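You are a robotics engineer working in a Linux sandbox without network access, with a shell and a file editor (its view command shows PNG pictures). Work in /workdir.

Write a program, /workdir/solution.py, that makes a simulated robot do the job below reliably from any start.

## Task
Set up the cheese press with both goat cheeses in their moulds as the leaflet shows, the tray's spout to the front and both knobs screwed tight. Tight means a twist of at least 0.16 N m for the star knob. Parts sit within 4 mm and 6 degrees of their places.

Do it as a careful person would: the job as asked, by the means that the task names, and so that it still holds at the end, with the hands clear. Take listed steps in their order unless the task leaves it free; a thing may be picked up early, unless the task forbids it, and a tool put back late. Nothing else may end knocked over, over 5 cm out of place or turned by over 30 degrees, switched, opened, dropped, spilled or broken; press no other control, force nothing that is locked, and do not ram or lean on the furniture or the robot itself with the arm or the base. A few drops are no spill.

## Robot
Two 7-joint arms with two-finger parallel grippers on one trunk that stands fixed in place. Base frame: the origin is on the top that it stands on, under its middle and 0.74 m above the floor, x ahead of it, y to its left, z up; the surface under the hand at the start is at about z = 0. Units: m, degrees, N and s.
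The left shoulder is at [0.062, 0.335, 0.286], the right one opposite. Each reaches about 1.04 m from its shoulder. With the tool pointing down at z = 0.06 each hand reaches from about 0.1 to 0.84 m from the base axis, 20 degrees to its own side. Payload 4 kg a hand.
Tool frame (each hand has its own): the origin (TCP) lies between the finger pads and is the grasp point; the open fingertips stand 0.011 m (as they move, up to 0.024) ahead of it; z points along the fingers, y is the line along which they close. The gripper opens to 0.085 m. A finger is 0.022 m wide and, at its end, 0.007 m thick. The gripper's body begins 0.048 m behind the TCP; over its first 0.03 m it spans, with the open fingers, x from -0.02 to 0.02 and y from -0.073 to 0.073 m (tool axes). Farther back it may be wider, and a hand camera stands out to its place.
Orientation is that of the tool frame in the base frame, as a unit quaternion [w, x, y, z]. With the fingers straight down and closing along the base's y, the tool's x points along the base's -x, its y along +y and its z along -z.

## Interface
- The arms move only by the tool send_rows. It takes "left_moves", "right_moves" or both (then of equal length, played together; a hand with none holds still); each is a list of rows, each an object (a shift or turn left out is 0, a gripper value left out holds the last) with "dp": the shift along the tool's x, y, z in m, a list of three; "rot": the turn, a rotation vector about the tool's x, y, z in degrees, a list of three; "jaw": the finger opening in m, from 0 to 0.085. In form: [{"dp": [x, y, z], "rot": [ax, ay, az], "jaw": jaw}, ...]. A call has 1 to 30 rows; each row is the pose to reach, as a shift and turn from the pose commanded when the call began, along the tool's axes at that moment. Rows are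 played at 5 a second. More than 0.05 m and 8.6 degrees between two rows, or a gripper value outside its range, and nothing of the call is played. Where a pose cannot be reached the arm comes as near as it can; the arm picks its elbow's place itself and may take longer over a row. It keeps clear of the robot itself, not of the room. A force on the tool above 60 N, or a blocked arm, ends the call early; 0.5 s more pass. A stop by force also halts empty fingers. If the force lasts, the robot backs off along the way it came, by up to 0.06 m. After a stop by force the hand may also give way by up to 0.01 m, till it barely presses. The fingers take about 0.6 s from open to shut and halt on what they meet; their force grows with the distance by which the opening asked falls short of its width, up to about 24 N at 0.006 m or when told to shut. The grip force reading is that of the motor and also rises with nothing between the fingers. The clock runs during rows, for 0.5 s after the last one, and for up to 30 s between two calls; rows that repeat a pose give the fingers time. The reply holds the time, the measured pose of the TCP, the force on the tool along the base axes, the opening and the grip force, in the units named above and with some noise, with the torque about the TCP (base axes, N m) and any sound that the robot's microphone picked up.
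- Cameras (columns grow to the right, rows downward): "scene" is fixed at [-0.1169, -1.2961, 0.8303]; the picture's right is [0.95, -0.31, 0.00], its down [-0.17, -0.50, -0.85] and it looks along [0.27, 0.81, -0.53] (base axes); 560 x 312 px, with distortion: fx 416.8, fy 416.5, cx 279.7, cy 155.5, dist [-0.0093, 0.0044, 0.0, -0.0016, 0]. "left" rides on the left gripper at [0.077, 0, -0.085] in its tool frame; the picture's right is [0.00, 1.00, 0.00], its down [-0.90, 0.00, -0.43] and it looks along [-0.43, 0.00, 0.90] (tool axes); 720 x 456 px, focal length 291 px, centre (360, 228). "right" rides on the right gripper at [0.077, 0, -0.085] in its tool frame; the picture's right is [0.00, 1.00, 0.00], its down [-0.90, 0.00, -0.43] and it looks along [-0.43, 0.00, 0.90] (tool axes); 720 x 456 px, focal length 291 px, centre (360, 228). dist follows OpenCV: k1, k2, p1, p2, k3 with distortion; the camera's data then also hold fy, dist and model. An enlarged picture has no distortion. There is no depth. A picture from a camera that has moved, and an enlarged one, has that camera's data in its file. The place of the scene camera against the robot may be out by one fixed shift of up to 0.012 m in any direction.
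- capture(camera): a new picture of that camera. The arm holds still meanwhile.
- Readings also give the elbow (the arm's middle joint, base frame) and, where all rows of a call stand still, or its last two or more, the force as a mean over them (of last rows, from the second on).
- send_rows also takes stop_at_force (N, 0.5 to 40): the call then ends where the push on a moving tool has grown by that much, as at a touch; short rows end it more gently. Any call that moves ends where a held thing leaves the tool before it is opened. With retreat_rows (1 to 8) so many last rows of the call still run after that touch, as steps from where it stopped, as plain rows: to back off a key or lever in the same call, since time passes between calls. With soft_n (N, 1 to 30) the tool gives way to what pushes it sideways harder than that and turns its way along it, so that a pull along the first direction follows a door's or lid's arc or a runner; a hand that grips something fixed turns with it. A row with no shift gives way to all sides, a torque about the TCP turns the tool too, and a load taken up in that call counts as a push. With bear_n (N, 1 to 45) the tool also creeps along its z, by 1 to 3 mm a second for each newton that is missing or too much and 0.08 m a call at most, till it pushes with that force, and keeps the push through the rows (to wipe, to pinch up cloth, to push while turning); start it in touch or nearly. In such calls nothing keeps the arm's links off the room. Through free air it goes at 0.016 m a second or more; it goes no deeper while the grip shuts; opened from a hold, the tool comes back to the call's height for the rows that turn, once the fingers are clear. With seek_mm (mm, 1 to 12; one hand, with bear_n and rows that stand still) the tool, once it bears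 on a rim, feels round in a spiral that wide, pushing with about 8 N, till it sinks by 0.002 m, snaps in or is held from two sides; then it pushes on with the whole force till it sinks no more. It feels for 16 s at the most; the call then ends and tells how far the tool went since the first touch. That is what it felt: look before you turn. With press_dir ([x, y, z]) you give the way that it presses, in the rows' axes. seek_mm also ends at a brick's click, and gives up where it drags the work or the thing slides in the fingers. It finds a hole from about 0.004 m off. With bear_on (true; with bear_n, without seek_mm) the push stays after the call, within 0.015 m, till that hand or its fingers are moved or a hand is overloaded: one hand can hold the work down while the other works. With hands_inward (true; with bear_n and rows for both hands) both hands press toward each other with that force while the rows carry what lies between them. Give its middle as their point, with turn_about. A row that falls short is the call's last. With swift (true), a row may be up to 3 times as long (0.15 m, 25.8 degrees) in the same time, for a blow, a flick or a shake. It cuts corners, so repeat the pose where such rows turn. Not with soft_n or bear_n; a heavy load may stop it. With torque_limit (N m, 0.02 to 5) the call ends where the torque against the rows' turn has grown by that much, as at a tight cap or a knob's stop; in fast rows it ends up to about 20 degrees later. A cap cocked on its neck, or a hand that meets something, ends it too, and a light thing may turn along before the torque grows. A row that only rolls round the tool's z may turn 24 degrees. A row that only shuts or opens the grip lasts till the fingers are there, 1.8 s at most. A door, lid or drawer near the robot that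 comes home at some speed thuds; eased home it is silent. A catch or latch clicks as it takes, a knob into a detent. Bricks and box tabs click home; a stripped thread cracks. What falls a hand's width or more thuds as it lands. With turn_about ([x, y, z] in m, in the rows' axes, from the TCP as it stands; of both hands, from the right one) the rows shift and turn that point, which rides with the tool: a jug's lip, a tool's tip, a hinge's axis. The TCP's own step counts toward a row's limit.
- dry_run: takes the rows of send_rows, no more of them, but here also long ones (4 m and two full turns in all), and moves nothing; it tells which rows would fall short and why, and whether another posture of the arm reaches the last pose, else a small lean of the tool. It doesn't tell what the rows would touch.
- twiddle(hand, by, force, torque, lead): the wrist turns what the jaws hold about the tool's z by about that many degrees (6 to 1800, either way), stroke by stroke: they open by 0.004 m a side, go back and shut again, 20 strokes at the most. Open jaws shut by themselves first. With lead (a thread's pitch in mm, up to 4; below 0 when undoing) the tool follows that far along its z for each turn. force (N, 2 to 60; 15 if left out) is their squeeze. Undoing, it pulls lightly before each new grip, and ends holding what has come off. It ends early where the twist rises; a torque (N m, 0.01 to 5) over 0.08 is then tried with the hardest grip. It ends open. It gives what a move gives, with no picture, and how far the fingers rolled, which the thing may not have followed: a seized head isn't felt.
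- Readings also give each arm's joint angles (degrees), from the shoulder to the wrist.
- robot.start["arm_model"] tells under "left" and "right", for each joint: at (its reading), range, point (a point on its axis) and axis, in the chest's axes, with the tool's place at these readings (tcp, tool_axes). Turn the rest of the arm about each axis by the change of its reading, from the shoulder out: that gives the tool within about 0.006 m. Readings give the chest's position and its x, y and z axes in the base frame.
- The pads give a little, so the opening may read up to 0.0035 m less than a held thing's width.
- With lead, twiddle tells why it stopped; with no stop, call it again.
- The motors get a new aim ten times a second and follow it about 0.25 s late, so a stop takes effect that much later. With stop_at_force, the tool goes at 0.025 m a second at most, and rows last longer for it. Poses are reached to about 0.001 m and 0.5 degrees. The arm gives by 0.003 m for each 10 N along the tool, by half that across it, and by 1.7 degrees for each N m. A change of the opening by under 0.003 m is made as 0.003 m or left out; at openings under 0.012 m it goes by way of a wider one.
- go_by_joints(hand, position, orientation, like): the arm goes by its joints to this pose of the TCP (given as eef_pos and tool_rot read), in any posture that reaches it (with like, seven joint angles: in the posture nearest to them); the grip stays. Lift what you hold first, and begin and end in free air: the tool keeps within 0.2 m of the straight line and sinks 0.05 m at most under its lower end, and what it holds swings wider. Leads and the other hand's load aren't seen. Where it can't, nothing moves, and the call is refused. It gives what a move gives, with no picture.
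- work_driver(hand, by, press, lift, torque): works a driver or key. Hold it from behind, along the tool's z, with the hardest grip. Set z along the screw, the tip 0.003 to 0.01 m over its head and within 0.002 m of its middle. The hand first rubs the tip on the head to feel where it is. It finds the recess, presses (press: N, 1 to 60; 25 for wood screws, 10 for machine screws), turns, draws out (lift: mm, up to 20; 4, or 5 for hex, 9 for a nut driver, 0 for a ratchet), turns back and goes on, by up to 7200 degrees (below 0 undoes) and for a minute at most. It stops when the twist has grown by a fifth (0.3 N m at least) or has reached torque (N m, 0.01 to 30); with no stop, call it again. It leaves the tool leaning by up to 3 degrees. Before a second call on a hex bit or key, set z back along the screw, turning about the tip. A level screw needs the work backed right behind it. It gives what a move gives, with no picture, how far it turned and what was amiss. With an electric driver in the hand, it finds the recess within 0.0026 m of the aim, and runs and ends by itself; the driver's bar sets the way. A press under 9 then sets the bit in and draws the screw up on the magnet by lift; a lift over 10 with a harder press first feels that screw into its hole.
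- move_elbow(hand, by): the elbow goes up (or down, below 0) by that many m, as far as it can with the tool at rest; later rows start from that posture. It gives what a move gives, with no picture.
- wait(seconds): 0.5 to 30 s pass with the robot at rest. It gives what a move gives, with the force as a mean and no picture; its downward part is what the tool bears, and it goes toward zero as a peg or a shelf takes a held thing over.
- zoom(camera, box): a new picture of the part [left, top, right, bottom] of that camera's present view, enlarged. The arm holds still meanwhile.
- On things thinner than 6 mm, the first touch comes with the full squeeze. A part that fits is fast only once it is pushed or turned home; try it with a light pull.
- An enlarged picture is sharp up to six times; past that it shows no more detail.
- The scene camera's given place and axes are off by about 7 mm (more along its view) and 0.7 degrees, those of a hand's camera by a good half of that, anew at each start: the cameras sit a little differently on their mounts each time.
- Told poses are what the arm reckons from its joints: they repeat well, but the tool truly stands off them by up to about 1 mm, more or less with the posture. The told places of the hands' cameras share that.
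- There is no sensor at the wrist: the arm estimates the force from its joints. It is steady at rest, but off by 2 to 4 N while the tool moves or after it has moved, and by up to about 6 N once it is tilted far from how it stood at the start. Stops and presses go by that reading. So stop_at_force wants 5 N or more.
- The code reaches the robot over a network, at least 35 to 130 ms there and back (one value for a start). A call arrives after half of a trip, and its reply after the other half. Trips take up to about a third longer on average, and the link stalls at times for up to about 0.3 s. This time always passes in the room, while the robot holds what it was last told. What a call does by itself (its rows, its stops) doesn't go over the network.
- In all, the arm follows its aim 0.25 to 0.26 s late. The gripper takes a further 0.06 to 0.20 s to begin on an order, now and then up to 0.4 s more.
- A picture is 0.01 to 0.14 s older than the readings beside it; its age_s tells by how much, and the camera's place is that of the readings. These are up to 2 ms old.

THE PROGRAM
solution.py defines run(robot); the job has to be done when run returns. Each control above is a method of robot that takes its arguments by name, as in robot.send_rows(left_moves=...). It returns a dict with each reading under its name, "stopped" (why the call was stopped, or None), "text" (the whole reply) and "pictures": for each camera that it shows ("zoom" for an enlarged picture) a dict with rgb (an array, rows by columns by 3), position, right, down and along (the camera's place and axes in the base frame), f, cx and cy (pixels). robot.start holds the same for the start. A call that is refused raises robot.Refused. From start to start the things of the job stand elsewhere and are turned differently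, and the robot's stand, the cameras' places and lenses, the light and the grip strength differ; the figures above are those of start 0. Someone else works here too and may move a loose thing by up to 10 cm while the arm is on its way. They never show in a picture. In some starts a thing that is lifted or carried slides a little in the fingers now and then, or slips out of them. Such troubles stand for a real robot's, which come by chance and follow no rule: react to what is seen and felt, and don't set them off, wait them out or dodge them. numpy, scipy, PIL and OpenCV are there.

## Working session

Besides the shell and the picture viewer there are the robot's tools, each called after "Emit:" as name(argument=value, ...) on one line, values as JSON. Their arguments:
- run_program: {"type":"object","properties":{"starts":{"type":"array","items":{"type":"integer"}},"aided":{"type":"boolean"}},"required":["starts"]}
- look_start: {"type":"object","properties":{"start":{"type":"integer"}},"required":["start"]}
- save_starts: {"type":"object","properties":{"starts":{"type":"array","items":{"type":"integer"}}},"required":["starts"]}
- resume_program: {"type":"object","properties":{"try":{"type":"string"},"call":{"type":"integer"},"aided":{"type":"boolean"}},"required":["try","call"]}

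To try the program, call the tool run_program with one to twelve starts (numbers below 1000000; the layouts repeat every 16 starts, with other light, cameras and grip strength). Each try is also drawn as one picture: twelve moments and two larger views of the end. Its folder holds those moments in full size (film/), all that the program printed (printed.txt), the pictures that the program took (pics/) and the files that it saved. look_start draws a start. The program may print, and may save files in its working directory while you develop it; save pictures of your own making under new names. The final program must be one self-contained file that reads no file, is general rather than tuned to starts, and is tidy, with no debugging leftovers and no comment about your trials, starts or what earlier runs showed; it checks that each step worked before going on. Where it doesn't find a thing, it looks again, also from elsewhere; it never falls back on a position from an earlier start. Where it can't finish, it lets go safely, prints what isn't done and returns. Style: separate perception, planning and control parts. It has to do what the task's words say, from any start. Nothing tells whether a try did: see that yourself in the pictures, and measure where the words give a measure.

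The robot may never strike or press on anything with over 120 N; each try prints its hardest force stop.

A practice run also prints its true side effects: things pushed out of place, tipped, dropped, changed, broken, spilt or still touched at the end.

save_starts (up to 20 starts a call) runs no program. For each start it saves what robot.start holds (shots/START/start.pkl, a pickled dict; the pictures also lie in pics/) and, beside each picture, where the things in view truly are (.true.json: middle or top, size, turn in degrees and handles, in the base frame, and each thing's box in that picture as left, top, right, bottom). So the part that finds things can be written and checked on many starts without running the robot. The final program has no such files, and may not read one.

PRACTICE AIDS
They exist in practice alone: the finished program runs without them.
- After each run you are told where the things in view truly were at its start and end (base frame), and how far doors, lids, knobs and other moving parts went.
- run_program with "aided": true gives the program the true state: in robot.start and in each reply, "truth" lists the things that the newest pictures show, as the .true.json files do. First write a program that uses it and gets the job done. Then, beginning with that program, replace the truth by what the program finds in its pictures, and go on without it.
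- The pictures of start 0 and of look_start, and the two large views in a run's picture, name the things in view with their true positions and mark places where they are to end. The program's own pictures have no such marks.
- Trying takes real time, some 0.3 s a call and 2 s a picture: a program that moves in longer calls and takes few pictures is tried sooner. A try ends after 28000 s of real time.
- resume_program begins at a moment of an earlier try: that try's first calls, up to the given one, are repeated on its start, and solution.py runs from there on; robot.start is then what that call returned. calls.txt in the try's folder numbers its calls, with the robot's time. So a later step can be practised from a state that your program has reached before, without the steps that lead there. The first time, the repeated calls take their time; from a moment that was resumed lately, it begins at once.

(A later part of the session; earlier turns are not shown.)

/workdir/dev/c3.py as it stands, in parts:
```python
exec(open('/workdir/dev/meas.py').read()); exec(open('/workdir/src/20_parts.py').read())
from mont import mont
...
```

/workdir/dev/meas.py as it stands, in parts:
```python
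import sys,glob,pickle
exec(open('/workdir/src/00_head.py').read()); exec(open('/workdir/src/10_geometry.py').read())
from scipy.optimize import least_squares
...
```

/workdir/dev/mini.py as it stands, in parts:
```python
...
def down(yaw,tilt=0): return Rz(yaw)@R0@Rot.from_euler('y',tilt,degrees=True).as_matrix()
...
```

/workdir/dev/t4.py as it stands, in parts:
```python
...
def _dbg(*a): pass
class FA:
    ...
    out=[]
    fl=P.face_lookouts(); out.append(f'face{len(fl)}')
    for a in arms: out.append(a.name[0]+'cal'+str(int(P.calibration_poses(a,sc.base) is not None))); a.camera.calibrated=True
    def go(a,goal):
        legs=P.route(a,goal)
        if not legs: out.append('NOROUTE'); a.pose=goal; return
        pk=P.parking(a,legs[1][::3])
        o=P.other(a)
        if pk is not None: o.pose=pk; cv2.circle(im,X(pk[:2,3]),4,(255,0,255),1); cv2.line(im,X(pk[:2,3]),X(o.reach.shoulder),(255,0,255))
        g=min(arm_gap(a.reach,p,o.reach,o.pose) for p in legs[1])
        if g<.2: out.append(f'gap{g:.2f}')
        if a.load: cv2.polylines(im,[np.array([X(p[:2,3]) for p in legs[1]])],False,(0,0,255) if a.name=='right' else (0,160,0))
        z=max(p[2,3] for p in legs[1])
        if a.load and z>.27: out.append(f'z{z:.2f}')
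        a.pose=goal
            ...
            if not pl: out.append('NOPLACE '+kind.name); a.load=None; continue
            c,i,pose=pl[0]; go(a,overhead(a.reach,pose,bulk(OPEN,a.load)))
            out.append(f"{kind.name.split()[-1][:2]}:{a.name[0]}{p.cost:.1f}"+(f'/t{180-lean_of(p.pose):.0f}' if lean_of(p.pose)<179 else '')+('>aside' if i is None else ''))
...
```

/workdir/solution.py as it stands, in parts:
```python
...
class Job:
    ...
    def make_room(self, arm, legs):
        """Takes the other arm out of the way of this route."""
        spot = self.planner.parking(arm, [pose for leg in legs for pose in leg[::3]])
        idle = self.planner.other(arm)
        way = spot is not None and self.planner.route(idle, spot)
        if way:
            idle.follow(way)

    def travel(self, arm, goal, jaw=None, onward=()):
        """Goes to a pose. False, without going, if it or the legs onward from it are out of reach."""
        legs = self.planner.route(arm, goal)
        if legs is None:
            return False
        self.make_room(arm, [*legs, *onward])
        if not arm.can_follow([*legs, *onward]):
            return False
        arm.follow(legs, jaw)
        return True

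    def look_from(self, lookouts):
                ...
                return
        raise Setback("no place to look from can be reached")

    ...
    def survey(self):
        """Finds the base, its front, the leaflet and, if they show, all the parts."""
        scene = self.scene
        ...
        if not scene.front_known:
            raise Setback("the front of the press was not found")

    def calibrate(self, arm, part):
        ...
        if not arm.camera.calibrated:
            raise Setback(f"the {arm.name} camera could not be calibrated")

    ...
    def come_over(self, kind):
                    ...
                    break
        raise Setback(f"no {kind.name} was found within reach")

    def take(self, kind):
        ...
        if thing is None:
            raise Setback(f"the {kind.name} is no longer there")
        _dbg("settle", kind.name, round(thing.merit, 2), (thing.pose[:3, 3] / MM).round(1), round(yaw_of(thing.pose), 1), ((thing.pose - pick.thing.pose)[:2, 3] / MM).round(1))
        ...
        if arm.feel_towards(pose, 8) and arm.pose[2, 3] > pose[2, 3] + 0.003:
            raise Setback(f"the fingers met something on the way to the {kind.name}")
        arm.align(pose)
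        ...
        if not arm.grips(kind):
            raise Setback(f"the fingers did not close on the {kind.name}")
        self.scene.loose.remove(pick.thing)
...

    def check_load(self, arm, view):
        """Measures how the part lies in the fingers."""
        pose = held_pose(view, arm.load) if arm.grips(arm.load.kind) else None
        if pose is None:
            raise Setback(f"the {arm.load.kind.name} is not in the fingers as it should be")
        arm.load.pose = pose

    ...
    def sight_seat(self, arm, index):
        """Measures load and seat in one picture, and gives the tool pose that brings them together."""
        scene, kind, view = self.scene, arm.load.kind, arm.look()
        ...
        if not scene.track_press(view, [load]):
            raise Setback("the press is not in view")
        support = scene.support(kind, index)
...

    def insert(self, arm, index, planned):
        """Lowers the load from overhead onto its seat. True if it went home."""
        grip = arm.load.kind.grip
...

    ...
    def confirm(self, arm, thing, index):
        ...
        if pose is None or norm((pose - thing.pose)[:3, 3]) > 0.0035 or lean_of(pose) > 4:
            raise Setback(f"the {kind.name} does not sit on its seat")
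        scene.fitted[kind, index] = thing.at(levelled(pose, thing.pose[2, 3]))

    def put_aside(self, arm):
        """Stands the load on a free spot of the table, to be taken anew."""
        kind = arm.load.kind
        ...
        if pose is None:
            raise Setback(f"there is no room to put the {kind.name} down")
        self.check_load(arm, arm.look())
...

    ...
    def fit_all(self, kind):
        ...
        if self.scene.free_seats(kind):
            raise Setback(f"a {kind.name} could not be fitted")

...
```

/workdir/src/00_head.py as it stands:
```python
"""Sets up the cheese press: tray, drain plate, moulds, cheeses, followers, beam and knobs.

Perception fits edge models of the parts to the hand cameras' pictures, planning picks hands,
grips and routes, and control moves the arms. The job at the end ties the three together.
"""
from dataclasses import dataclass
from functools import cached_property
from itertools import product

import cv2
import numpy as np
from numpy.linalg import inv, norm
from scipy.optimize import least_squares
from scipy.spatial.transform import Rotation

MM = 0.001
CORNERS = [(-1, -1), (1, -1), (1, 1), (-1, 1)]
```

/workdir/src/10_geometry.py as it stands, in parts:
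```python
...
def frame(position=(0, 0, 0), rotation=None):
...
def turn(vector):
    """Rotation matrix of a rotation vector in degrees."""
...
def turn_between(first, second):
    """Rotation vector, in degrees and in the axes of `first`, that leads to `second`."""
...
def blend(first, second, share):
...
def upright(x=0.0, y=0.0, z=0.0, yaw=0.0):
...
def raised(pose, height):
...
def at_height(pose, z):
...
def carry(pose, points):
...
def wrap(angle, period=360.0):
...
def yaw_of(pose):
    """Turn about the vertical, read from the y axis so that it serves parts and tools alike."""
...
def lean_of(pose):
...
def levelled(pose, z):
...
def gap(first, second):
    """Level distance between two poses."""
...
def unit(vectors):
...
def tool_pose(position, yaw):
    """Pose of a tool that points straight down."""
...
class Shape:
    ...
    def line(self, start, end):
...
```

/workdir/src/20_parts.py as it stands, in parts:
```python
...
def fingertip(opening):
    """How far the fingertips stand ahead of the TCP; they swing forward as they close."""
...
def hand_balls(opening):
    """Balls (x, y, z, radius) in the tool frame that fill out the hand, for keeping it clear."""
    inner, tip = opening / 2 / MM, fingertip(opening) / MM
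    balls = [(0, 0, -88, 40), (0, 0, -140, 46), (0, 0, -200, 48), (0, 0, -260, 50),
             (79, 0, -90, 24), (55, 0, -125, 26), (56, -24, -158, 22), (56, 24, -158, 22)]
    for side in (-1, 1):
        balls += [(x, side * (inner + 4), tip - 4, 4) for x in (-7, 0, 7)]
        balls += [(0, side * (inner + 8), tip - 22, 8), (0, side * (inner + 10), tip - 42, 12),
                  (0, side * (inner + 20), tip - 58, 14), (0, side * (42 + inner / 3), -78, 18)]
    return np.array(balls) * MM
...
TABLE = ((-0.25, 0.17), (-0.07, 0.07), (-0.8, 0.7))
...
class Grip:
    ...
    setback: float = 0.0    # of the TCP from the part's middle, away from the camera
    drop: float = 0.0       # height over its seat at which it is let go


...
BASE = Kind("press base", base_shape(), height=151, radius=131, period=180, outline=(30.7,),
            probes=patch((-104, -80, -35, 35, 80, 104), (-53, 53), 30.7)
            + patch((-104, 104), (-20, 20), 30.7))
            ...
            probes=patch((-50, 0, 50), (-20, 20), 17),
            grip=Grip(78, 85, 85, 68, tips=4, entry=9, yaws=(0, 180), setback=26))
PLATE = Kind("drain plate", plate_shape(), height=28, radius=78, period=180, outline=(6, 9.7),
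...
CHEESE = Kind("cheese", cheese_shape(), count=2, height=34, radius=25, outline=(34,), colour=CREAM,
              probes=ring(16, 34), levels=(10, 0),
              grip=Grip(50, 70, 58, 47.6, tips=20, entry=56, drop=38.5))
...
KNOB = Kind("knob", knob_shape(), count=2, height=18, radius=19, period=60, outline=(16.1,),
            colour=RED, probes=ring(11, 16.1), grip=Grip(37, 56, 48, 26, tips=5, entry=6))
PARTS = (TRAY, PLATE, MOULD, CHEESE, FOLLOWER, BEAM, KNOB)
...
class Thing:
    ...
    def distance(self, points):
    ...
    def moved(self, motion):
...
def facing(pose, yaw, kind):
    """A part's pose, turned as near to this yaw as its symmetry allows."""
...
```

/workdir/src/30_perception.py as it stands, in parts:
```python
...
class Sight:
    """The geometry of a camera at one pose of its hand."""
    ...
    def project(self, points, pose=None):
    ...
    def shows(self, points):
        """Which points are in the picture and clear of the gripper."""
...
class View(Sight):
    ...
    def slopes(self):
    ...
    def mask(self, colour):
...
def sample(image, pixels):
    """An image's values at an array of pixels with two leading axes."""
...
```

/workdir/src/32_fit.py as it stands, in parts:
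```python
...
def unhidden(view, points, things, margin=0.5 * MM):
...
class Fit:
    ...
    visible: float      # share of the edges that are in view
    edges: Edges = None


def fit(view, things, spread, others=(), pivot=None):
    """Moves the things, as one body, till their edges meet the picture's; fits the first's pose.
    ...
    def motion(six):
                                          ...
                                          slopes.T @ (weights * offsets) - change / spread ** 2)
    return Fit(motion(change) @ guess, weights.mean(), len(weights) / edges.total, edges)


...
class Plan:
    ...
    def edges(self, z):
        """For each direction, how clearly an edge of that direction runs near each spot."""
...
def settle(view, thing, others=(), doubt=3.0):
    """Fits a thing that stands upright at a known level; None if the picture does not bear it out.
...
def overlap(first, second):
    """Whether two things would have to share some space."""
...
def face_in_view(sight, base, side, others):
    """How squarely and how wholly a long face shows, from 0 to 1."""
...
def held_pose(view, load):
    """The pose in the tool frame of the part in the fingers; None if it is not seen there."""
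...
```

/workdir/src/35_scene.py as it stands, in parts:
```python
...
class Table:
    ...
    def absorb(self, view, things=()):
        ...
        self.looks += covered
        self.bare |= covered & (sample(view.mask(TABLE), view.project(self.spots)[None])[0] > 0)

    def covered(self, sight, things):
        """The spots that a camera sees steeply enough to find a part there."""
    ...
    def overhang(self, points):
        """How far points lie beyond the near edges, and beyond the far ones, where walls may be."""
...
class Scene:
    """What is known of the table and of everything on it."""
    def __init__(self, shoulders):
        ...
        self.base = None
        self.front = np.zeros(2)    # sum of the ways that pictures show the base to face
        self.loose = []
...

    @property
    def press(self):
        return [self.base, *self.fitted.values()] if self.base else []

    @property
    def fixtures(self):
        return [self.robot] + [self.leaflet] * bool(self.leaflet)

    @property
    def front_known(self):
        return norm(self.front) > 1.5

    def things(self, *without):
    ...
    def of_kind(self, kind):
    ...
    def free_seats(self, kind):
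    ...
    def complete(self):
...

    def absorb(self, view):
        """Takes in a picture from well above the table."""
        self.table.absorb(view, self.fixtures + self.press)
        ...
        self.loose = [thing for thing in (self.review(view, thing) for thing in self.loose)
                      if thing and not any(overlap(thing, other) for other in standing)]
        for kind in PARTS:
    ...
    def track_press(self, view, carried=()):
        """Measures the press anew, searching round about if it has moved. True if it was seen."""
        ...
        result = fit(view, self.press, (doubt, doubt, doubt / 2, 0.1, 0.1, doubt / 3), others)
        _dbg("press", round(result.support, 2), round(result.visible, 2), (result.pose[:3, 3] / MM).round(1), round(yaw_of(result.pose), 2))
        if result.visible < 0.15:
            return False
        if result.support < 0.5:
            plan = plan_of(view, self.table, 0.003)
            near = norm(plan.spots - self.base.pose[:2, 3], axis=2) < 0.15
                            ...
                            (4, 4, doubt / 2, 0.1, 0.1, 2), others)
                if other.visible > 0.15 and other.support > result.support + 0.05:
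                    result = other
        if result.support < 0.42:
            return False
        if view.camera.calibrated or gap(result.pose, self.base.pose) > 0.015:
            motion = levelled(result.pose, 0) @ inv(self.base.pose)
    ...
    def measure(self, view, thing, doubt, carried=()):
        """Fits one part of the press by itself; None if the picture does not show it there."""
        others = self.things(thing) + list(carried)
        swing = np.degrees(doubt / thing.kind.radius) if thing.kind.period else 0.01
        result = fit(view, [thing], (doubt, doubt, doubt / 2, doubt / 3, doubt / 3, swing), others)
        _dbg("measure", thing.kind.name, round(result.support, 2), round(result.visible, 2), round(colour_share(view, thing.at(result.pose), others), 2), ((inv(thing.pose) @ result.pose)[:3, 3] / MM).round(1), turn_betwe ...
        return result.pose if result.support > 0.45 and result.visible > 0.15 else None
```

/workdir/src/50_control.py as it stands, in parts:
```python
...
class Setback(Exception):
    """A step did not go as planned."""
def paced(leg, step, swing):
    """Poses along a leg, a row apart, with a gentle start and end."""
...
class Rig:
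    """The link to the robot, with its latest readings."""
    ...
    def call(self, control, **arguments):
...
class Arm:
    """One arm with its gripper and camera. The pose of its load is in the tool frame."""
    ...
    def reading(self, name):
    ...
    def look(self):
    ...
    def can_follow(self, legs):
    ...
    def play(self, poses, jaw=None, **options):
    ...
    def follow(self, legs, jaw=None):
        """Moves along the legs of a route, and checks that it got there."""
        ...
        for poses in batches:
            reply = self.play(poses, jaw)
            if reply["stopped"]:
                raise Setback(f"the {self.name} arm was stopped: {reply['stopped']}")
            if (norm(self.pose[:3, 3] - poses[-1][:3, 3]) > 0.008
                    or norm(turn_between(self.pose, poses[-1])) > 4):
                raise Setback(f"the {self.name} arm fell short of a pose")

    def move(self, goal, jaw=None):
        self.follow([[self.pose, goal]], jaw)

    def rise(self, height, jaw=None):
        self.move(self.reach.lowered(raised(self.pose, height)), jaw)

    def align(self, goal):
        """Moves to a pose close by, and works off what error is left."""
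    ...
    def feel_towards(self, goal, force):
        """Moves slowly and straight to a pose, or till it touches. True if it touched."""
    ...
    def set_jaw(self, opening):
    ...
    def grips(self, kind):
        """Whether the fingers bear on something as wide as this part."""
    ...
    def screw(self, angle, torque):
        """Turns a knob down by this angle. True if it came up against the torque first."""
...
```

```bash
cd /workdir && python3 - <<'EOF'
import re
def sub(f, a, b, n=1):
    s=open(f).read(); assert s.count(a)>=1, (f,a); open(f,'w').write(s.replace(a,b) if n==0 else s.replace(a,b,n))
P='src/20_parts.py'
sub(P,"""    balls = [(0, 0, -88, 40), (0, 0, -140, 46), (0, 0, -200, 48), (0, 0, -260, 50),
             (79, 0, -90, 24), (55, 0, -125, 26), (56, -24, -158, 22), (56, 24, -158, 22)]
    for side in (-1, 1):
""","""    balls = [(0, 0, -88, 40), (0, 0, -140, 46), (0, 0, -200, 48), (0, 0, -260, 50),
             (55, 0, -125, 26)]
    for side in (-1, 1):
        balls += [(79, side * 8, -102, 21), (56, side * 24, -158, 22), (-41, side * 8, -97, 12),
                  (-41, side * 8, -115, 12)]
""")
sub(P,"""    drop: float = 0.0       # height over its seat at which it is let go
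""","""    lean: float = 0.0       # degrees by which the hand has to lean to pass between the rods
    drop: float = 0.0       # height over its seat at which it is let go
""")
sub(P,"yaws=(0, 180), setback=26))","yaws=(0, 180), setback=26, lean=-1.5))")

F='src/32_fit.py'
sub(F,"""    edges: Edges = None
""","""    doubt: float = np.inf   # mm by which an error of one pixel leaves its place open
    edges: Edges = None
""")
sub(F,"""    return Fit(motion(change) @ guess, weights.mean(), len(weights) / edges.total, edges)
""","""    doubt = np.sqrt(np.diag(inv(slopes.T @ slopes + np.diag(spread ** -2.0)))[:2].max())
    return Fit(motion(change) @ guess, weights.mean(), len(weights) / edges.total, doubt, edges)
""")

S='src/35_scene.py'
sub(S,"""        self.bare |= covered & (sample(view.mask(TABLE), view.project(self.spots)[None])[0] > 0)
""","""        self.bare[covered] = sample(view.mask(TABLE), view.project(self.spots)[None])[0, covered]
""")
sub(S,"""    def absorb(self, view):
        \"\"\"Takes in""","""    def take_up(self, thing):
        self.loose.remove(thing)
        if thing.pose[2, 3] < 0.005:
            self.table.bare |= thing.distance(self.table.spots + (0, 0, 0.003)) < 0.02

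    def absorb(self, view):
        \"\"\"Takes in""")
sub(S,"""        if result.visible < 0.15:
            return False
        if result.support < 0.5:
""","""        if result.visible > 0.12 and result.support < 0.5:
""")
sub(S,"if other.visible > 0.15 and","if other.visible > 0.12 and")
sub(S,"""        if result.support < 0.42:
            return False
        if view""","""        if result.support < (0.42 if result.visible > 0.12 else 0.6) or result.doubt > 0.45:
            return False
        if view""")
sub(S,"round(result.visible, 2), (result.pose[:3, 3] / MM).round(1), round(yaw_of","round(result.visible, 2), round(result.doubt, 2), (result.pose[:3, 3] / MM).round(1), round(yaw_of")
sub(S,"""        swing = np.degrees(doubt / thing.kind.radius) if thing.kind.period else 0.01
        result = fit(view, [thing], (doubt, doubt, doubt / 2, doubt / 3""","""        swing = np.degrees(doubt / thing.kind.radius) if thing.kind.period else 0.01
        swing = 20 if thing.kind is KNOB else swing
        result = fit(view, [thing], (doubt, doubt, doubt / 2, doubt / 3""")
sub(S,"""                      if thing and not any(overlap(thing, other) for other in standing)]""",
"""                      if thing and (thing.pose[2, 3] > 0.02
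                                    or not any(overlap(thing, other) for other in standing))]""")
EOF
cat > src/40_planning.py <<'EOF'


# ----------------------------------------------------------------------------
# Planning
# ----------------------------------------------------------------------------

OPEN = 0.085
MAX_TWIST = 160
TRAVEL = 0.178      # height at which the fingertips, or a load's underside, cross the table
WALL = 0.02         # how far a hand may stand out over a far edge of the table
TILTS = (0, -8, 8, -16, 16, -24, 24)


class Reach:
    """Where an arm can go with its elbow up. Twist is 0 with the camera on the far side."""

    def __init__(self, start, name):
        model = start["arm_model"][name]
        chest = frame(start["chest position"], np.transpose(start["chest axes"]))
        joints = carry(chest, model["point"])
        self.shoulder = np.r_[joints[0, :2], joints[1, 2]]
        self.upper = norm(joints[3] - joints[1])
        self.fore = norm(joints[5] - joints[3])
        self.hand = norm(carry(chest, model["tcp"]) - joints[5])
        bends = np.cos(np.radians(model["range"][3]))
        self.longest, self.shortest = np.sqrt(
            self.upper ** 2 + self.fore ** 2 + 2 * self.upper * self.fore * bends)
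        self.wrist_bend = model["range"][5][1]
        self.swing_sense = np.sign(model["axis"][0][2])
        self.roll_sense = -np.sign(np.dot(model["axis"][6], model["tool_axes"][2]))

    def wrist(self, pose):
        return pose[:3, 3] - self.hand * pose[:3, 2] - self.shoulder

    def azimuth(self, pose):
        x, y, _ = self.wrist(pose)
        return np.degrees(np.arctan2(y, x))

    def twist(self, pose, near=0.0):
        return near + wrap(yaw_of(pose) - self.azimuth(pose) - 180 - near)

    def twisted(self, position, twist):
        """The upright pose with this twist."""
        return tool_pose(position, self.azimuth(tool_pose(position, 0)) + 180 + twist)

    def station(self, azimuth, radius, z, twist=0.0):
        return self.twisted(carry(upright(*self.shoulder[:2], z, azimuth), (radius, 0, 0)), twist)

    def margin(self, pose):
        """About how far, in m, the pose lies inside the arm's range."""
        wrist = self.wrist(pose)
        span, level = norm(wrist), norm(wrist[:2])
        cosine = (span ** 2 + self.fore ** 2 - self.upper ** 2) / (2 * span * self.fore)
        rise = np.arctan2(wrist[2], level) - np.arccos(np.clip(cosine, -1, 1))
        forearm = np.r_[np.cos(rise) * wrist[:2] / level, np.sin(rise)]
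        bend = np.degrees(np.arccos(np.clip(forearm @ pose[:3, 2], -1, 1)))
        return min(span - self.shortest, self.longest - span, (self.wrist_bend - bend) * 2 * MM,
                   level - 0.13)

    def lowered(self, pose):
        """The pose, or, where that is too far away, the highest one under it that is not."""
        while self.margin(pose) < 0.008 and norm(self.wrist(pose)[:2]) > 0.4 and pose[2, 3] > 0:
            pose = raised(pose, -0.005)
        return pose

    def crossing(self, start, twist, goal, bow=0.0):
        """Poses from start to goal that pass round the shoulder and spare the wrist's end stop."""
        yaws = [self.azimuth(start) + twist, self.azimuth(goal) + self.twist(goal)]
        leans = [upright(yaw=-yaw - 180) @ pose for yaw, pose in zip(yaws, (start, goal))]
        radii = [norm(pose[:2, 3] - self.shoulder[:2]) for pose in (start, goal)]
        poses = []
        for share in np.linspace(0, 1, 19):
            spot = start[:3, 3] + share * (goal[:3, 3] - start[:3, 3])
            out = spot[:2] - self.shoulder[:2]
            radius = max(norm(out), min(np.interp(share, (0, 1), radii), 0.27))
            spot[:2] = self.shoulder[:2] + unit(out) * (radius + bow * np.sin(np.pi * share))
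            yaw = np.interp(share, (0, 1), yaws) + 180
            poses.append(self.lowered(frame(spot, turn((0, 0, yaw)) @ blend(*leans, share)[:3, :3])))
        return poses


def arm_gap(reach, pose, other_reach, other_pose):
    """Level distance between two arms, each taken as the line from its shoulder to its hand."""
    lines = [np.linspace(arm.shoulder[:2], at[:2, 3], 12)
             for arm, at in ((reach, pose), (other_reach, other_pose))]
    return norm(lines[0][:, None] - lines[1], axis=2).min()


def effort(arm, pose):
    """About how many seconds an arm takes to a pose."""
    return max(gap(pose, arm.pose) / 0.2, abs(arm.reach.twist(pose) - arm.twist) / 40)


def alike(first, second, distance, angle):
    return gap(first, second) < distance and norm(turn_between(first, second)) < angle


def hold_on(kind, yaw, tilt):
    """The tool's pose in the frame of a part that it holds, tilted about its closing line."""
    grip = kind.grip
    tips = tool_pose((0, 0, (grip.tips + 11 * abs(np.sin(np.radians(tilt)))) * MM), yaw)
    return (tips @ frame((-grip.setback * MM, 0, 0), turn((0, tilt + grip.lean, 0)))
            @ frame((0, 0, -fingertip(grip.width * MM))))


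def hold_of(load):
    """The tool's pose on its load. Where the rods fix the hand's lean, the part levels itself."""
    hold = inv(load.pose)
    tilt = turn_between(hold, hold_on(load.kind, yaw_of(hold), 0))
    if load.kind.grip.lean and norm(tilt) < 6:
        return frame(rotation=turn(hold[:3, :3] @ tilt)) @ hold
    return hold


def turned_alike(pose, kind):
    """The poses that a part's symmetry makes as good as this one."""
    step = kind.period if kind.period > 90 else 15
    return [pose @ upright(yaw=yaw) for yaw in np.arange(0, 360, step)]


def bulk(opening, load=None):
    """Balls in the tool frame that fill out the hand and outline its load."""
    if load is None:
        return hand_balls(opening)
    points = load.kind.shape.points[::5]
    points = carry(load.pose, np.vstack([points, points * (1, 1, 0)]))
    return np.vstack([hand_balls(opening), np.c_[points, np.zeros(len(points))]])


def swept(poses, balls):
    """The middles and radii of the balls at all of these poses."""
    return np.vstack([carry(pose, balls[:, :3]) for pose in poses]), np.tile(balls[:, 3], len(poses))


def travel_height(pose, balls):
    """The height of the TCP at which everything on a hand clears the press."""
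    return TRAVEL + (balls[:, 3] - balls[:, :3] @ pose[2, :3]).max()


def overhead(reach, pose, balls):
    """The pose over a working pose that the hand comes to and looks from."""
    return reach.lowered(at_height(pose, max(travel_height(pose, balls), pose[2, 3] + 0.02)))


def best_first(options):
    """Sorts tuples that begin with a cost, and leaves out those whose cost is infinite."""
    return sorted((option for option in options if option[0] < np.inf), key=lambda option: option[0])


@dataclass
class Pick:
    """A way to take a part."""
    cost: float
    arm: object
    thing: Thing
    pose: np.ndarray    # of the tool
    hold: np.ndarray    # of the tool in the part's frame
    place: np.ndarray   # of the tool at the seat; None where the part has to be put aside first


class Planner:
    """Chooses where to look from, which hand takes a part and how, and the ways between."""

    def __init__(self, scene, arms):
        self.scene = scene
        self.arms = arms
        self.failures = []  # arms, and the poses at which they had no luck

    def other(self, arm):
        return self.arms[arm is self.arms[0]]

    # Costs

    def over_edge(self, poses, balls):
        points, radii = swept(poses, balls)
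        return (self.scene.table.overhang(points)[1] + radii).max()

    def crowding(self, poses, balls, least, ample, without=None, wall=WALL):
        """A cost for each thing that the balls come nearer to than is ample; inf under `least`."""
        points, radii = swept(poses, balls)
        over_edge = self.over_edge(poses, balls)
        cost = np.inf if over_edge > wall else max(over_edge + 0.02, 0) / 0.02
        for thing in self.scene.things(without):
            near = norm(points[:, :2] - thing.pose[:2, 3], axis=1) < thing.kind.radius * MM + 0.1
            room = (thing.distance(points[near]) - radii[near]).min(initial=1)
            cost += np.inf if room < least else 3 * max(1 - room / ample, 0) ** 2
        return cost

    def stance(self, arm, pose, opening, lift, without=None):
        """What it costs to work at a pose, and to come to it from `lift` above."""
        column = [raised(pose, height) for height in np.linspace(0, lift, 8)]
        margin, twist = min(map(arm.reach.margin, column[::7])), abs(arm.reach.twist(pose))
        if margin < 0.006 or twist > MAX_TWIST:
            return np.inf
        trespass = max(0.33 - norm(pose[:2, 3] - self.other(arm).reach.shoulder[:2]), 0)
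        ill_luck = sum(0.5 + (tried is arm) * (0.5 + 2 * alike(pose, failed, 0.03, 25))
                       for tried, failed in self.failures if gap(pose, failed) < 0.03)
        return (2 * max(1 - margin / 0.05, 0) + (twist / MAX_TWIST) ** 4 + 12 * trespass + ill_luck
                + self.crowding(column, hand_balls(opening), 0.0015, 0.02, without))

    # Ways

    def route(self, arm, goal, pick=None):
        """Legs up, across and down from where the arm is, or from a pick; None without a way."""
        start, twist, load = arm.pose, arm.twist, arm.load
        if pick:
            start, twist, load = pick.pose, arm.reach.twist(pick.pose), pick.thing.at(inv(pick.hold))
        balls = bulk(OPEN, load)
        wall = max(WALL, self.over_edge([start], balls) + 0.003)
        lowest = max(max(pose[2, 3], travel_height(pose, balls)) for pose in (start, goal))
        best, best_cost = None, np.inf
        for rise, bow in product((0, 0.06, 0.12, 0.18), (0, -0.05, -0.1, 0.1)):
            cost = 6 * rise + 4 * abs(bow)
            if cost < best_cost:
                poses = arm.reach.crossing(at_height(start, lowest + rise), twist,
                                           at_height(goal, lowest + rise), bow)
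                cost += self.crowding(poses[1:], balls, 0.004, 0.025, pick and pick.thing, wall)
                if cost < best_cost and min(map(arm.reach.margin, poses[1:-1])) > 0:
                    best, best_cost = poses, cost
        return best and [[start, best[0]], best, [best[-1], goal]]

    def in_the_open(self, pose):
        """Whether a hand here is well clear of the walls and of the mast."""
        return self.scene.table.overhang(pose[None, :3, 3])[1, 0] < -0.13 and norm(pose[:2, 3]) > 0.2

    def parkings(self, arm, poses):
        """Better places than its own for the other arm to wait while this one passes the poses."""
        idle = self.other(arm)

        def room(spot):
            return min(arm_gap(arm.reach, pose, idle.reach, spot) for pose in poses)

        def cost(spot):
            over_edge = max(self.scene.table.overhang(spot[None, :3, 3])[0, 0] + 0.1, 0)
            return 0.15 * over_edge + 0.003 * effort(idle, spot) - min(room(spot), 0.4)

        present = room(idle.pose)
        if present > 0.3:
            return []
        spots = [idle.reach.station(azimuth, 0.26, 0.42) for azimuth in range(-110, 111, 10)]
        return sorted((spot for spot in spots if self.in_the_open(spot)
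                       and room(spot) > present + 0.02), key=cost)

    # Places to look from

    def lookouts(self):
        """(cost, arm, pose) for the places to look for parts from, the most promising first."""
        table, options = self.scene.table, []
        interest, tall = table.interest(), self.scene.fixtures + self.scene.press
        for arm, azimuth, radius, twist in product(self.arms, range(-108, 109, 18),
                                                   (0.26, 0.38, 0.5), (-120, -60, 0, 60, 120)):
            pose = arm.reach.station(azimuth, radius, 0.36, twist)
            if (arm.reach.margin(pose) > 0.01 and self.in_the_open(pose) and not arm.load
                    and table.overhang(pose[None, :3, 3])[0, 0] < 0.08):
                gain = interest[table.covered(Sight(arm.camera, pose, OPEN), tall)].sum()
                other = self.other(arm)
                in_the_way = arm_gap(arm.reach, pose, other.reach, other.pose) < 0.3
                options.append((-gain / (6 + effort(arm, pose) + 4 * in_the_way), arm, pose))
        return best_first(options)

    def base_lookouts(self):
        """(cost, arm, pose) for the places that show the base and a long face of it."""
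        base, options = self.scene.base, []
        for arm, side, along, away, twist in product(self.arms, (-1, 1), (-0.1, 0, 0.1),
                                                     (0.14, 0.22, 0.3), range(-150, 151, 30)):
            pose = arm.reach.twisted(carry(base.pose, (along, side * away, 0.21)), twist)
            if (arm.reach.margin(pose) > 0.01 and self.in_the_open(pose) and not arm.load
                    and effort(arm, pose) > 0.4
                    and self.crowding([pose], hand_balls(OPEN), 0.02, 0.02) < np.inf):
                sight = Sight(arm.camera, pose, OPEN)
                whole = sight.shows(carry(base.pose, BASE.shape.points)).mean()
                merit = whole * face_in_view(sight, base, side, self.scene.things(base))
                options.append((0.02 * effort(arm, pose) - merit, arm, pose))
        return best_first(options)

    def calibration_poses(self, arm, thing):
        """Poses over a thing that differ in turn, height and place; None if there is no room."""
        x, y = thing.pose[:2, 3] - arm.reach.shoulder[:2]
        radius, sense = np.clip(np.hypot(x, y), 0.28, 0.6), 1 if arm.twist < 0 else -1
        poses = [arm.reach.station(np.degrees(np.arctan2(y, x) + sense * aside / radius), radius, z,
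                                   sense * twist)
                 for aside, z, twist in ((0, 0.21, -100), (0.1, 0.3, -30), (-0.08, 0.2, 30),
                                         (0, 0.29, 100))]
        outline = carry(thing.pose, thing.kind.shape.points)
        shown = min(Sight(arm.camera, pose, OPEN).shows(outline).mean() for pose in poses)
        usable = (shown > 0.4 and min(map(arm.reach.margin, poses)) > 0.005
                  and self.crowding(poses, hand_balls(OPEN), 0.015, 0.015) < 2)
        return poses if usable else None

    def sighting(self, arm, pose):
        """A pose over this one, or beside that, from which the base shows past the load."""
        balls = bulk(OPEN, arm.load)
        above = overhead(arm.reach, pose, balls)
        outline = carry(self.scene.base.pose, BASE.shape.points)

        def cost(pose):
            sight = Sight(arm.camera, pose, arm.opening)
            screens = [arm.load.moved(pose), *self.scene.fitted.values()]
            shown = unhidden(sight, outline, screens, 2 * MM).mean()
            return (self.stance(arm, pose, OPEN, 0) + self.crowding([pose], balls, 0, 0.02)
                    + 5 * gap(pose, above) + gap(pose, arm.pose) - 20 * min(shown, 0.28))

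        shifts = [(0, 0, 0), (-0.08, 0, 0), (0, -0.11, 0), (0, 0.11, 0), (0, -0.16, 0), (0, 0.16, 0)]
        return min((above @ frame(shift) for shift in shifts), key=cost)

    # Taking and setting down

    def placings(self, arm, kind, hold, seats):
        """(cost, key, tool pose) for each way to set a held part on the seats, the best first."""
        options = []
        for key, seat in seats:
            lift = max(TRAVEL - 0.01 - seat[2, 3], 0.02) if seat[2, 3] > 0.02 else 0.08
            for pose in turned_alike(seat, kind):
                cost = self.stance(arm, pose @ hold, kind.grip.release * MM, lift)
                options.append((cost, key, pose @ hold))
        return best_first(options)

    def seatings(self, arm, kind, hold):
        """The ways to set a held part into the press."""
        if lean_of(hold) < 173:
            return []
        seats = [(index, raised(self.scene.seat(kind, index), kind.grip.drop * MM))
                 for index in self.scene.free_seats(kind)]
        return self.placings(arm, kind, hold, seats)

    def asides(self, arm, kind, hold):
        """The ways to put a held part on the table, where a hand that can seat it can take it."""
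        table, things = self.scene.table, self.scene.things()
        upright_hold = hold_on(kind, kind.grip.yaws[0], 0)
        takers = [taker for taker in self.arms if self.seatings(taker, kind, upright_hold)]
        spots = table.spots[table.bare]
        rooms = np.min([norm(spots[:, None] - table.spots[~table.bare], axis=2).min(1)]
                       + [thing.distance(spots + (0, 0, 0.01)) for thing in things], axis=0)
        options = []
        for spot, room in zip(spots, rooms - kind.radius * MM):
            pose = tool_pose(spot + (0, 0, 0.05), 0)
            margin = min(arm.reach.margin(pose),
                         max(taker.reach.margin(pose) for taker in takers or self.arms))
            if room > 0.005 and margin > 0.02:
                options.append((0.03 * gap(pose, arm.pose) - min(room, 0.06) - min(margin, 0.08), spot))
        yaws = range(0, int(kind.period), 45) if kind.period > 90 else (0,)
        return self.placings(arm, kind, hold, [(None, upright(*spot, yaw))
                                               for _, spot in best_first(options)[:4] for yaw in yaws])

    def picks(self, kind):
        """The ways to take a loose part of this kind, the best first."""
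        options = []
        for arm, yaw, tilt in product(self.arms, kind.grip.yaws, TILTS):
            hold = hold_on(kind, yaw, tilt)
            seatings = self.seatings(arm, kind, hold)
            onward, _, place = seatings[0] if seatings else (8 + abs(tilt) / 6, None, None)
            for thing in self.scene.of_kind(kind):
                for pose in turned_alike(thing.pose, kind):
                    pose = pose @ hold
                    lift = max(kind.height - kind.grip.tips + 20, 50) * MM
                    cost = (self.stance(arm, pose, kind.grip.opening * MM, lift, thing) + onward
                            + 0.1 * effort(arm, pose) + (not arm.camera.calibrated) - 2 * thing.merit)
                    options.append(Pick(cost, arm, thing, pose, hold, place))
        return sorted((pick for pick in options if pick.cost < np.inf), key=lambda pick: pick.cost)

    def turnings(self, knob):
        """(cost, arm, tool pose) for the ways to take hold of a knob on its rod."""
        hold = hold_on(KNOB, 0, 0)
        return best_first((cost + 0.1 * effort(arm, pose) + (arm.reach.twist(pose) / 90) ** 2
                           + 5 * (not arm.camera.calibrated), arm, pose)
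                          for arm in self.arms
                          for cost, _, pose in self.placings(arm, KNOB, hold, [(None, knob.pose)]))
EOF
python3 - <<'EOF'
def sub(f, a, b, n=1):
    s=open(f).read(); assert s.count(a)>=1, (f,a); open(f,'w').write(s.replace(a,b,n))
C='/workdir/src/50_control.py'
sub(C,"""    @property
    def twist(self):
        return self.reach.twist(self.pose, self.reach.roll_sense * self.reading("joint angles")[6])
""","""    @property
    def joints(self):
        return self.reading("joint angles")

    @property
    def twist(self):
        return self.reach.twist(self.pose, self.reach.roll_sense * self.joints[6])

    @property
    def overhead(self):
        return overhead(self.reach, self.pose, bulk(OPEN, self.load))
""")
sub(C,"""            if reply["stopped"]:
                raise Setback(f"the {self.name} arm was stopped: {reply['stopped']}")
            if (norm""","""            if reply["stopped"]:
                self.back_off([start, *poses])
                raise Setback(f"the {self.name} arm was stopped: {reply['stopped']}")
            if (norm""")
sub(C,"""            reply = self.play(poses, jaw)
""","""            start = self.pose
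            reply = self.play(poses, jaw)
""")
sub(C,"""    def move(self, goal, jaw=None):""","""    def back_off(self, poses):
        \"\"\"Goes a little way back along the poses on which it was stopped.\"\"\"
        reached = np.argmin([norm(pose - self.pose) for pose in poses])
        self.play(paced([self.pose, *poses[max(reached - 2, 0):max(reached, 1)][::-1]], 0.02, 5))

    def move(self, goal, jaw=None):""")
sub(C,"""    def rise(self, height, jaw=None):
        self.move(self.reach.lowered(raised(self.pose, height)), jaw)
""","""    def rise_to(self, z):
        goal = self.reach.lowered(at_height(self.pose, z))
        if goal[2, 3] > self.pose[2, 3] + 0.002:
            self.move(goal)

    def raise_elbow(self):
        \"\"\"Brings an elbow that has swung sideways back up, where the planning takes it to be.\"\"\"
        if 45 < abs(self.joints[2]) < 100:
            self.rig.call("move_elbow", hand=self.name, by=0.3)
        if abs(self.joints[2]) > 40 and not self.load:
            self.rise_to(0.26)
            _, shoulder, _, elbow, _, wrist, _ = self.joints
            like = [self.reach.swing_sense * self.reach.azimuth(self.pose), shoulder, 0, elbow, 0,
                    wrist, self.reach.roll_sense * np.clip(self.twist, -170, 170)]
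            with suppress(Setback):
                self.rig.call("go_by_joints", hand=self.name, position=self.reading("eef_pos"),
                              orientation=self.reading("tool_rot"), like=list(map(float, like)))
""")
sub('/workdir/src/00_head.py',"from dataclasses","from contextlib import suppress\nfrom dataclasses")
EOF
cat > src/60_job.py <<'EOF'


# ----------------------------------------------------------------------------
# The job
# ----------------------------------------------------------------------------

TORQUE = 0.25       # N m, with a margin over what counts as tight
RUN_DOWN = 1800     # degrees by which a knob is screwed on, which leaves it just short of the beam


class Job:
    def __init__(self, robot):
        rig = Rig(robot)
        self.arms = [Arm(rig, name) for name in ("left", "right")]
        self.scene = Scene([arm.reach.shoulder for arm in self.arms])
        self.planner = Planner(self.scene, self.arms)
        self.first_views = [arm.view(robot.start["pictures"][arm.name]) for arm in self.arms]
        self.tight = False

    # Getting about

    def make_room(self, arm, legs):
        """Takes the other arm out of the way of this route."""
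        idle = self.planner.other(arm)
        spots = self.planner.parkings(arm, [pose for leg in legs for pose in leg[::3]])
        if spots:
            idle.raise_elbow()
        for spot in spots[:6]:
            way = self.planner.route(idle, spot)
            if way and idle.can_follow(way):
                idle.follow(way)
                return

    def travel(self, arm, goal, jaw=None, onward=()):
        """Goes to a pose. False, without going, if it or the legs onward from it are out of reach."""
        arm.raise_elbow()
        legs = self.planner.route(arm, goal)
        if legs:
            self.make_room(arm, [*legs, *onward])
        if not legs or not arm.can_follow([*legs, *onward]):
            _dbg("no way", arm.name, bool(legs), (goal[:3, 3] / MM).round(), round(arm.reach.twist(goal)))
            self.planner.failures.append((arm, goal))
            return False
        arm.follow(legs, jaw)
        return True

    def go_to_first(self, lookouts):
        """Goes to the first of these places that can be reached, and gives the view from there."""
        for _, arm, pose in lookouts[:12]:
            if self.travel(arm, pose, OPEN):
                return arm.look()
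        raise Setback("no place to look from can be reached")

    # Finding things

    def search(self, found, limit):
        for _ in range(limit):
            if not found():
                self.scene.absorb(self.go_to_first(self.planner.lookouts()))

    def survey(self):
        """Finds the base, its front, the leaflet and, if they show, all the parts."""
        scene = self.scene
        for view in self.first_views:
            scene.table.absorb(view)
        while self.first_views:
            scene.absorb(self.first_views.pop(0))
        self.search(lambda: scene.complete() and scene.leaflet, 5)
        self.search(lambda: scene.base, 8)
        for _ in range(8):
            if scene.base and not scene.front_known:
                scene.absorb(self.go_to_first(self.planner.base_lookouts()))
        if not scene.front_known:
            raise Setback("the front of the press was not found")

    def calibrate(self, arm):
        """Measures how a hand's camera sits, on the base or else on the largest part in reach."""
        scene = self.scene
        for thing in [scene.base] + sorted(scene.loose, key=lambda thing: -thing.kind.radius):
            poses = self.planner.calibration_poses(arm, thing)
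            if poses and self.travel(arm, poses[0], OPEN, [poses]):
                views = [arm.look()]
                for pose in poses[1:]:
                    arm.move(pose)
                    views.append(arm.look())
                scene.absorb(views[1])
                target = min(scene.things(scene.robot), key=lambda other: (
                    other.kind is not thing.kind, gap(other.pose, thing.pose)))
                if calibrate(views, target, scene.things(target)):
                    scene.absorb(views[1])
                    return
        raise Setback(f"the {arm.name} camera could not be calibrated")

    # Taking a part

    def approach(self, picks):
        """Brings a hand over the first of these picks that it can carry out, and looks down."""
        for pick in picks[:6]:
            arm = pick.arm
            if not arm.camera.calibrated:
                self.planner.failures.append((arm, pick.pose))
                self.calibrate(arm)
                self.planner.failures.clear()
                return None
            above = overhead(arm.reach, pick.pose, bulk(OPEN))
            onward = [[above, pick.pose]]
            if pick.place is not None:
                onward += self.planner.route(arm, pick.place, pick) or []
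            if self.travel(arm, above, pick.thing.kind.grip.opening * MM, onward):
                self.scene.absorb(arm.look())
                return arm
        return None

    def come_over(self, kind):
        """Brings a hand over a part of this kind, following it if it has moved; gives the pick."""
        arm = None
        for _ in range(6):
            picks = self.planner.picks(kind)
            if not picks:
                self.scene.table.looks[:] = 0
                self.search(lambda: self.planner.picks(kind), 8)
                arm, picks = None, self.planner.picks(kind)
            if not picks:
                break
            for pick in picks:
                if (pick.arm is arm and pick.cost < picks[0].cost + 2.5
                        and alike(pick.pose, arm.pose, 0.025, 20)):
                    return pick
            arm = self.approach(picks)
        raise Setback(f"no {kind.name} was found within reach")

    def close_on(self, arm, pose, hover, kind):
        """Lowers the open fingers round a part."""
        arm.move(raised(pose, hover))
        if arm.feel_towards(pose, 8) and arm.pose[2, 3] > pose[2, 3] + 0.003:
            raise Setback(f"the fingers met something on the way to the {kind.name}")
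        arm.align(pose)

    def take(self, kind):
        pick = self.come_over(kind)
        arm, grip = pick.arm, kind.grip
        self.planner.failures.append((arm, pick.pose))
        hover = (kind.height - grip.tips + 12) * MM
        above = at_height(pick.pose, max(arm.pose[2, 3], pick.pose[2, 3] + hover))
        arm.follow([[arm.pose, above], [above, raised(pick.pose, hover)]])
        thing = settle(arm.look(), pick.thing, self.scene.things(pick.thing))
        self.scene.loose.remove(pick.thing)
        if thing is None:
            raise Setback(f"the {kind.name} is no longer there")
        _dbg("settle", kind.name, round(thing.merit, 2), (thing.pose[:3, 3] / MM).round(1), round(yaw_of(thing.pose), 1), ((thing.pose - pick.thing.pose)[:2, 3] / MM).round(1))
        self.scene.loose.append(thing)
        pose = facing(thing.pose, yaw_of(pick.pose @ inv(pick.hold)), kind) @ pick.hold
        self.close_on(arm, pose, hover, kind)
        arm.set_jaw(grip.squeeze * MM)
        if not arm.grips(kind):
            raise Setback(f"the fingers did not close on the {kind.name}")
        self.scene.take_up(thing)
        arm.load = thing.moved(inv(arm.pose))
        arm.load.pose[1, 3] = 0  # the jaws centre it
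        arm.move(raised(arm.pose, 0.025))
        self.check_load(arm, arm.look())
        self.planner.failures.pop()

    def check_load(self, arm, view):
        """Measures how the part lies in the fingers."""
        pose = held_pose(view, arm.load) if arm.grips(arm.load.kind) else None
        if pose is None:
            raise Setback(f"the {arm.load.kind.name} is not in the fingers as it should be")
        arm.load.pose = pose

    # Setting a part down

    def carry_to(self, arm, placings):
        """Carries the load to the first of these places that can be reached; gives key and pose."""
        for _, key, pose in placings[:6]:
            above = overhead(arm.reach, pose, bulk(OPEN, arm.load))
            halt = above if key is None else self.planner.sighting(arm, pose)
            if self.travel(arm, halt, None, [[halt, above], [above, pose]]):
                return key, pose
        return None, None

    def sight_seat(self, arm, index):
        """Measures load and seat in one picture, and gives the tool pose that brings them together."""
        scene, kind, view = self.scene, arm.load.kind, arm.look()
        self.check_load(arm, view)
        load = arm.load.moved(view.tool)
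        if not scene.track_press(view, [load]):
            raise Setback("the press is not in view")
        support = scene.support(kind, index)
        pose = None if support is scene.base else scene.measure(view, support, 0.6, [load])
        if pose is not None:
            support.pose = levelled(pose, support.pose[2, 3])
        seat = raised(scene.seat(kind, index), kind.grip.drop * MM)
        goal = facing(seat, yaw_of(load.pose), kind) @ hold_of(arm.load)
        if lean_of(goal) < 173 or self.planner.stance(arm, goal, arm.opening, 0.03) == np.inf:
            raise Setback(f"the {kind.name} has shifted too far in the fingers")
        return goal

    def insert(self, arm, index, planned):
        """Lowers the load from overhead onto its seat. True if it went home."""
        grip = arm.load.kind.grip
        hover = (grip.entry - grip.drop + 7) * MM
        goal = self.sight_seat(arm, index)
        if gap(goal, planned) > 0.02:
            raise Setback("the press has moved")
        arm.move(at_height(goal, max(arm.pose[2, 3], goal[2, 3] + hover)))
        for offset in ((0, 0, 0), (0, 0, 0), (1, 0, 0), (-1, 0, 0), (0, 1, 0), (0, -1, 0)):
            for _ in range(3):
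                arm.move(raised(goal, hover))
                goal = self.sight_seat(arm, index)
                if gap(goal, arm.pose) < 0.003:
                    break
            aim = goal @ frame(np.array(offset) * 1.2 * MM)
            arm.align(raised(aim, hover - 0.003))
            touched = arm.feel_towards(raised(aim, -0.004 * (not grip.drop)), 6)
            height = (arm.pose[2, 3] - goal[2, 3]) / MM
            _dbg("insert", arm.load.kind.name, touched, round(height, 1), ((arm.pose - goal)[:2, 3] / MM).round(1))
            if height < 2:
                return True
        arm.move(raised(goal, hover))
        return False

    def let_go(self, arm):
        """Opens the fingers and takes them up; gives the part where it was let go."""
        thing = arm.load.moved(arm.pose)
        arm.set_jaw(thing.kind.grip.release * MM)
        arm.load = None
        arm.move(overhead(arm.reach, raised(arm.pose, 0.02), bulk(OPEN)))
        return thing

    def confirm(self, arm, thing, index):
        """Checks in pictures that a part that was let go sits on its seat."""
        scene, kind, pose = self.scene, thing.kind, None
        z = thing.pose[2, 3] if kind is KNOB else scene.seat(kind, index)[2, 3]
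        for attempt in range(4):
            view = self.go_to_first(self.planner.base_lookouts()) if attempt else arm.look()
            seated = thing.at(at_height(facing(scene.seat(kind, index), yaw_of(thing.pose), kind), z))
            before = scene.base.pose
            scene.track_press(view, [seated])
            seated = seated.moved(scene.base.pose @ inv(before))
            seen = scene.measure(view, seated, 2.0)
            pose = pose if seen is None else seen
            if seen is not None and sits(seated, seen):
                scene.fitted[kind, index] = thing.at(levelled(seen, z))
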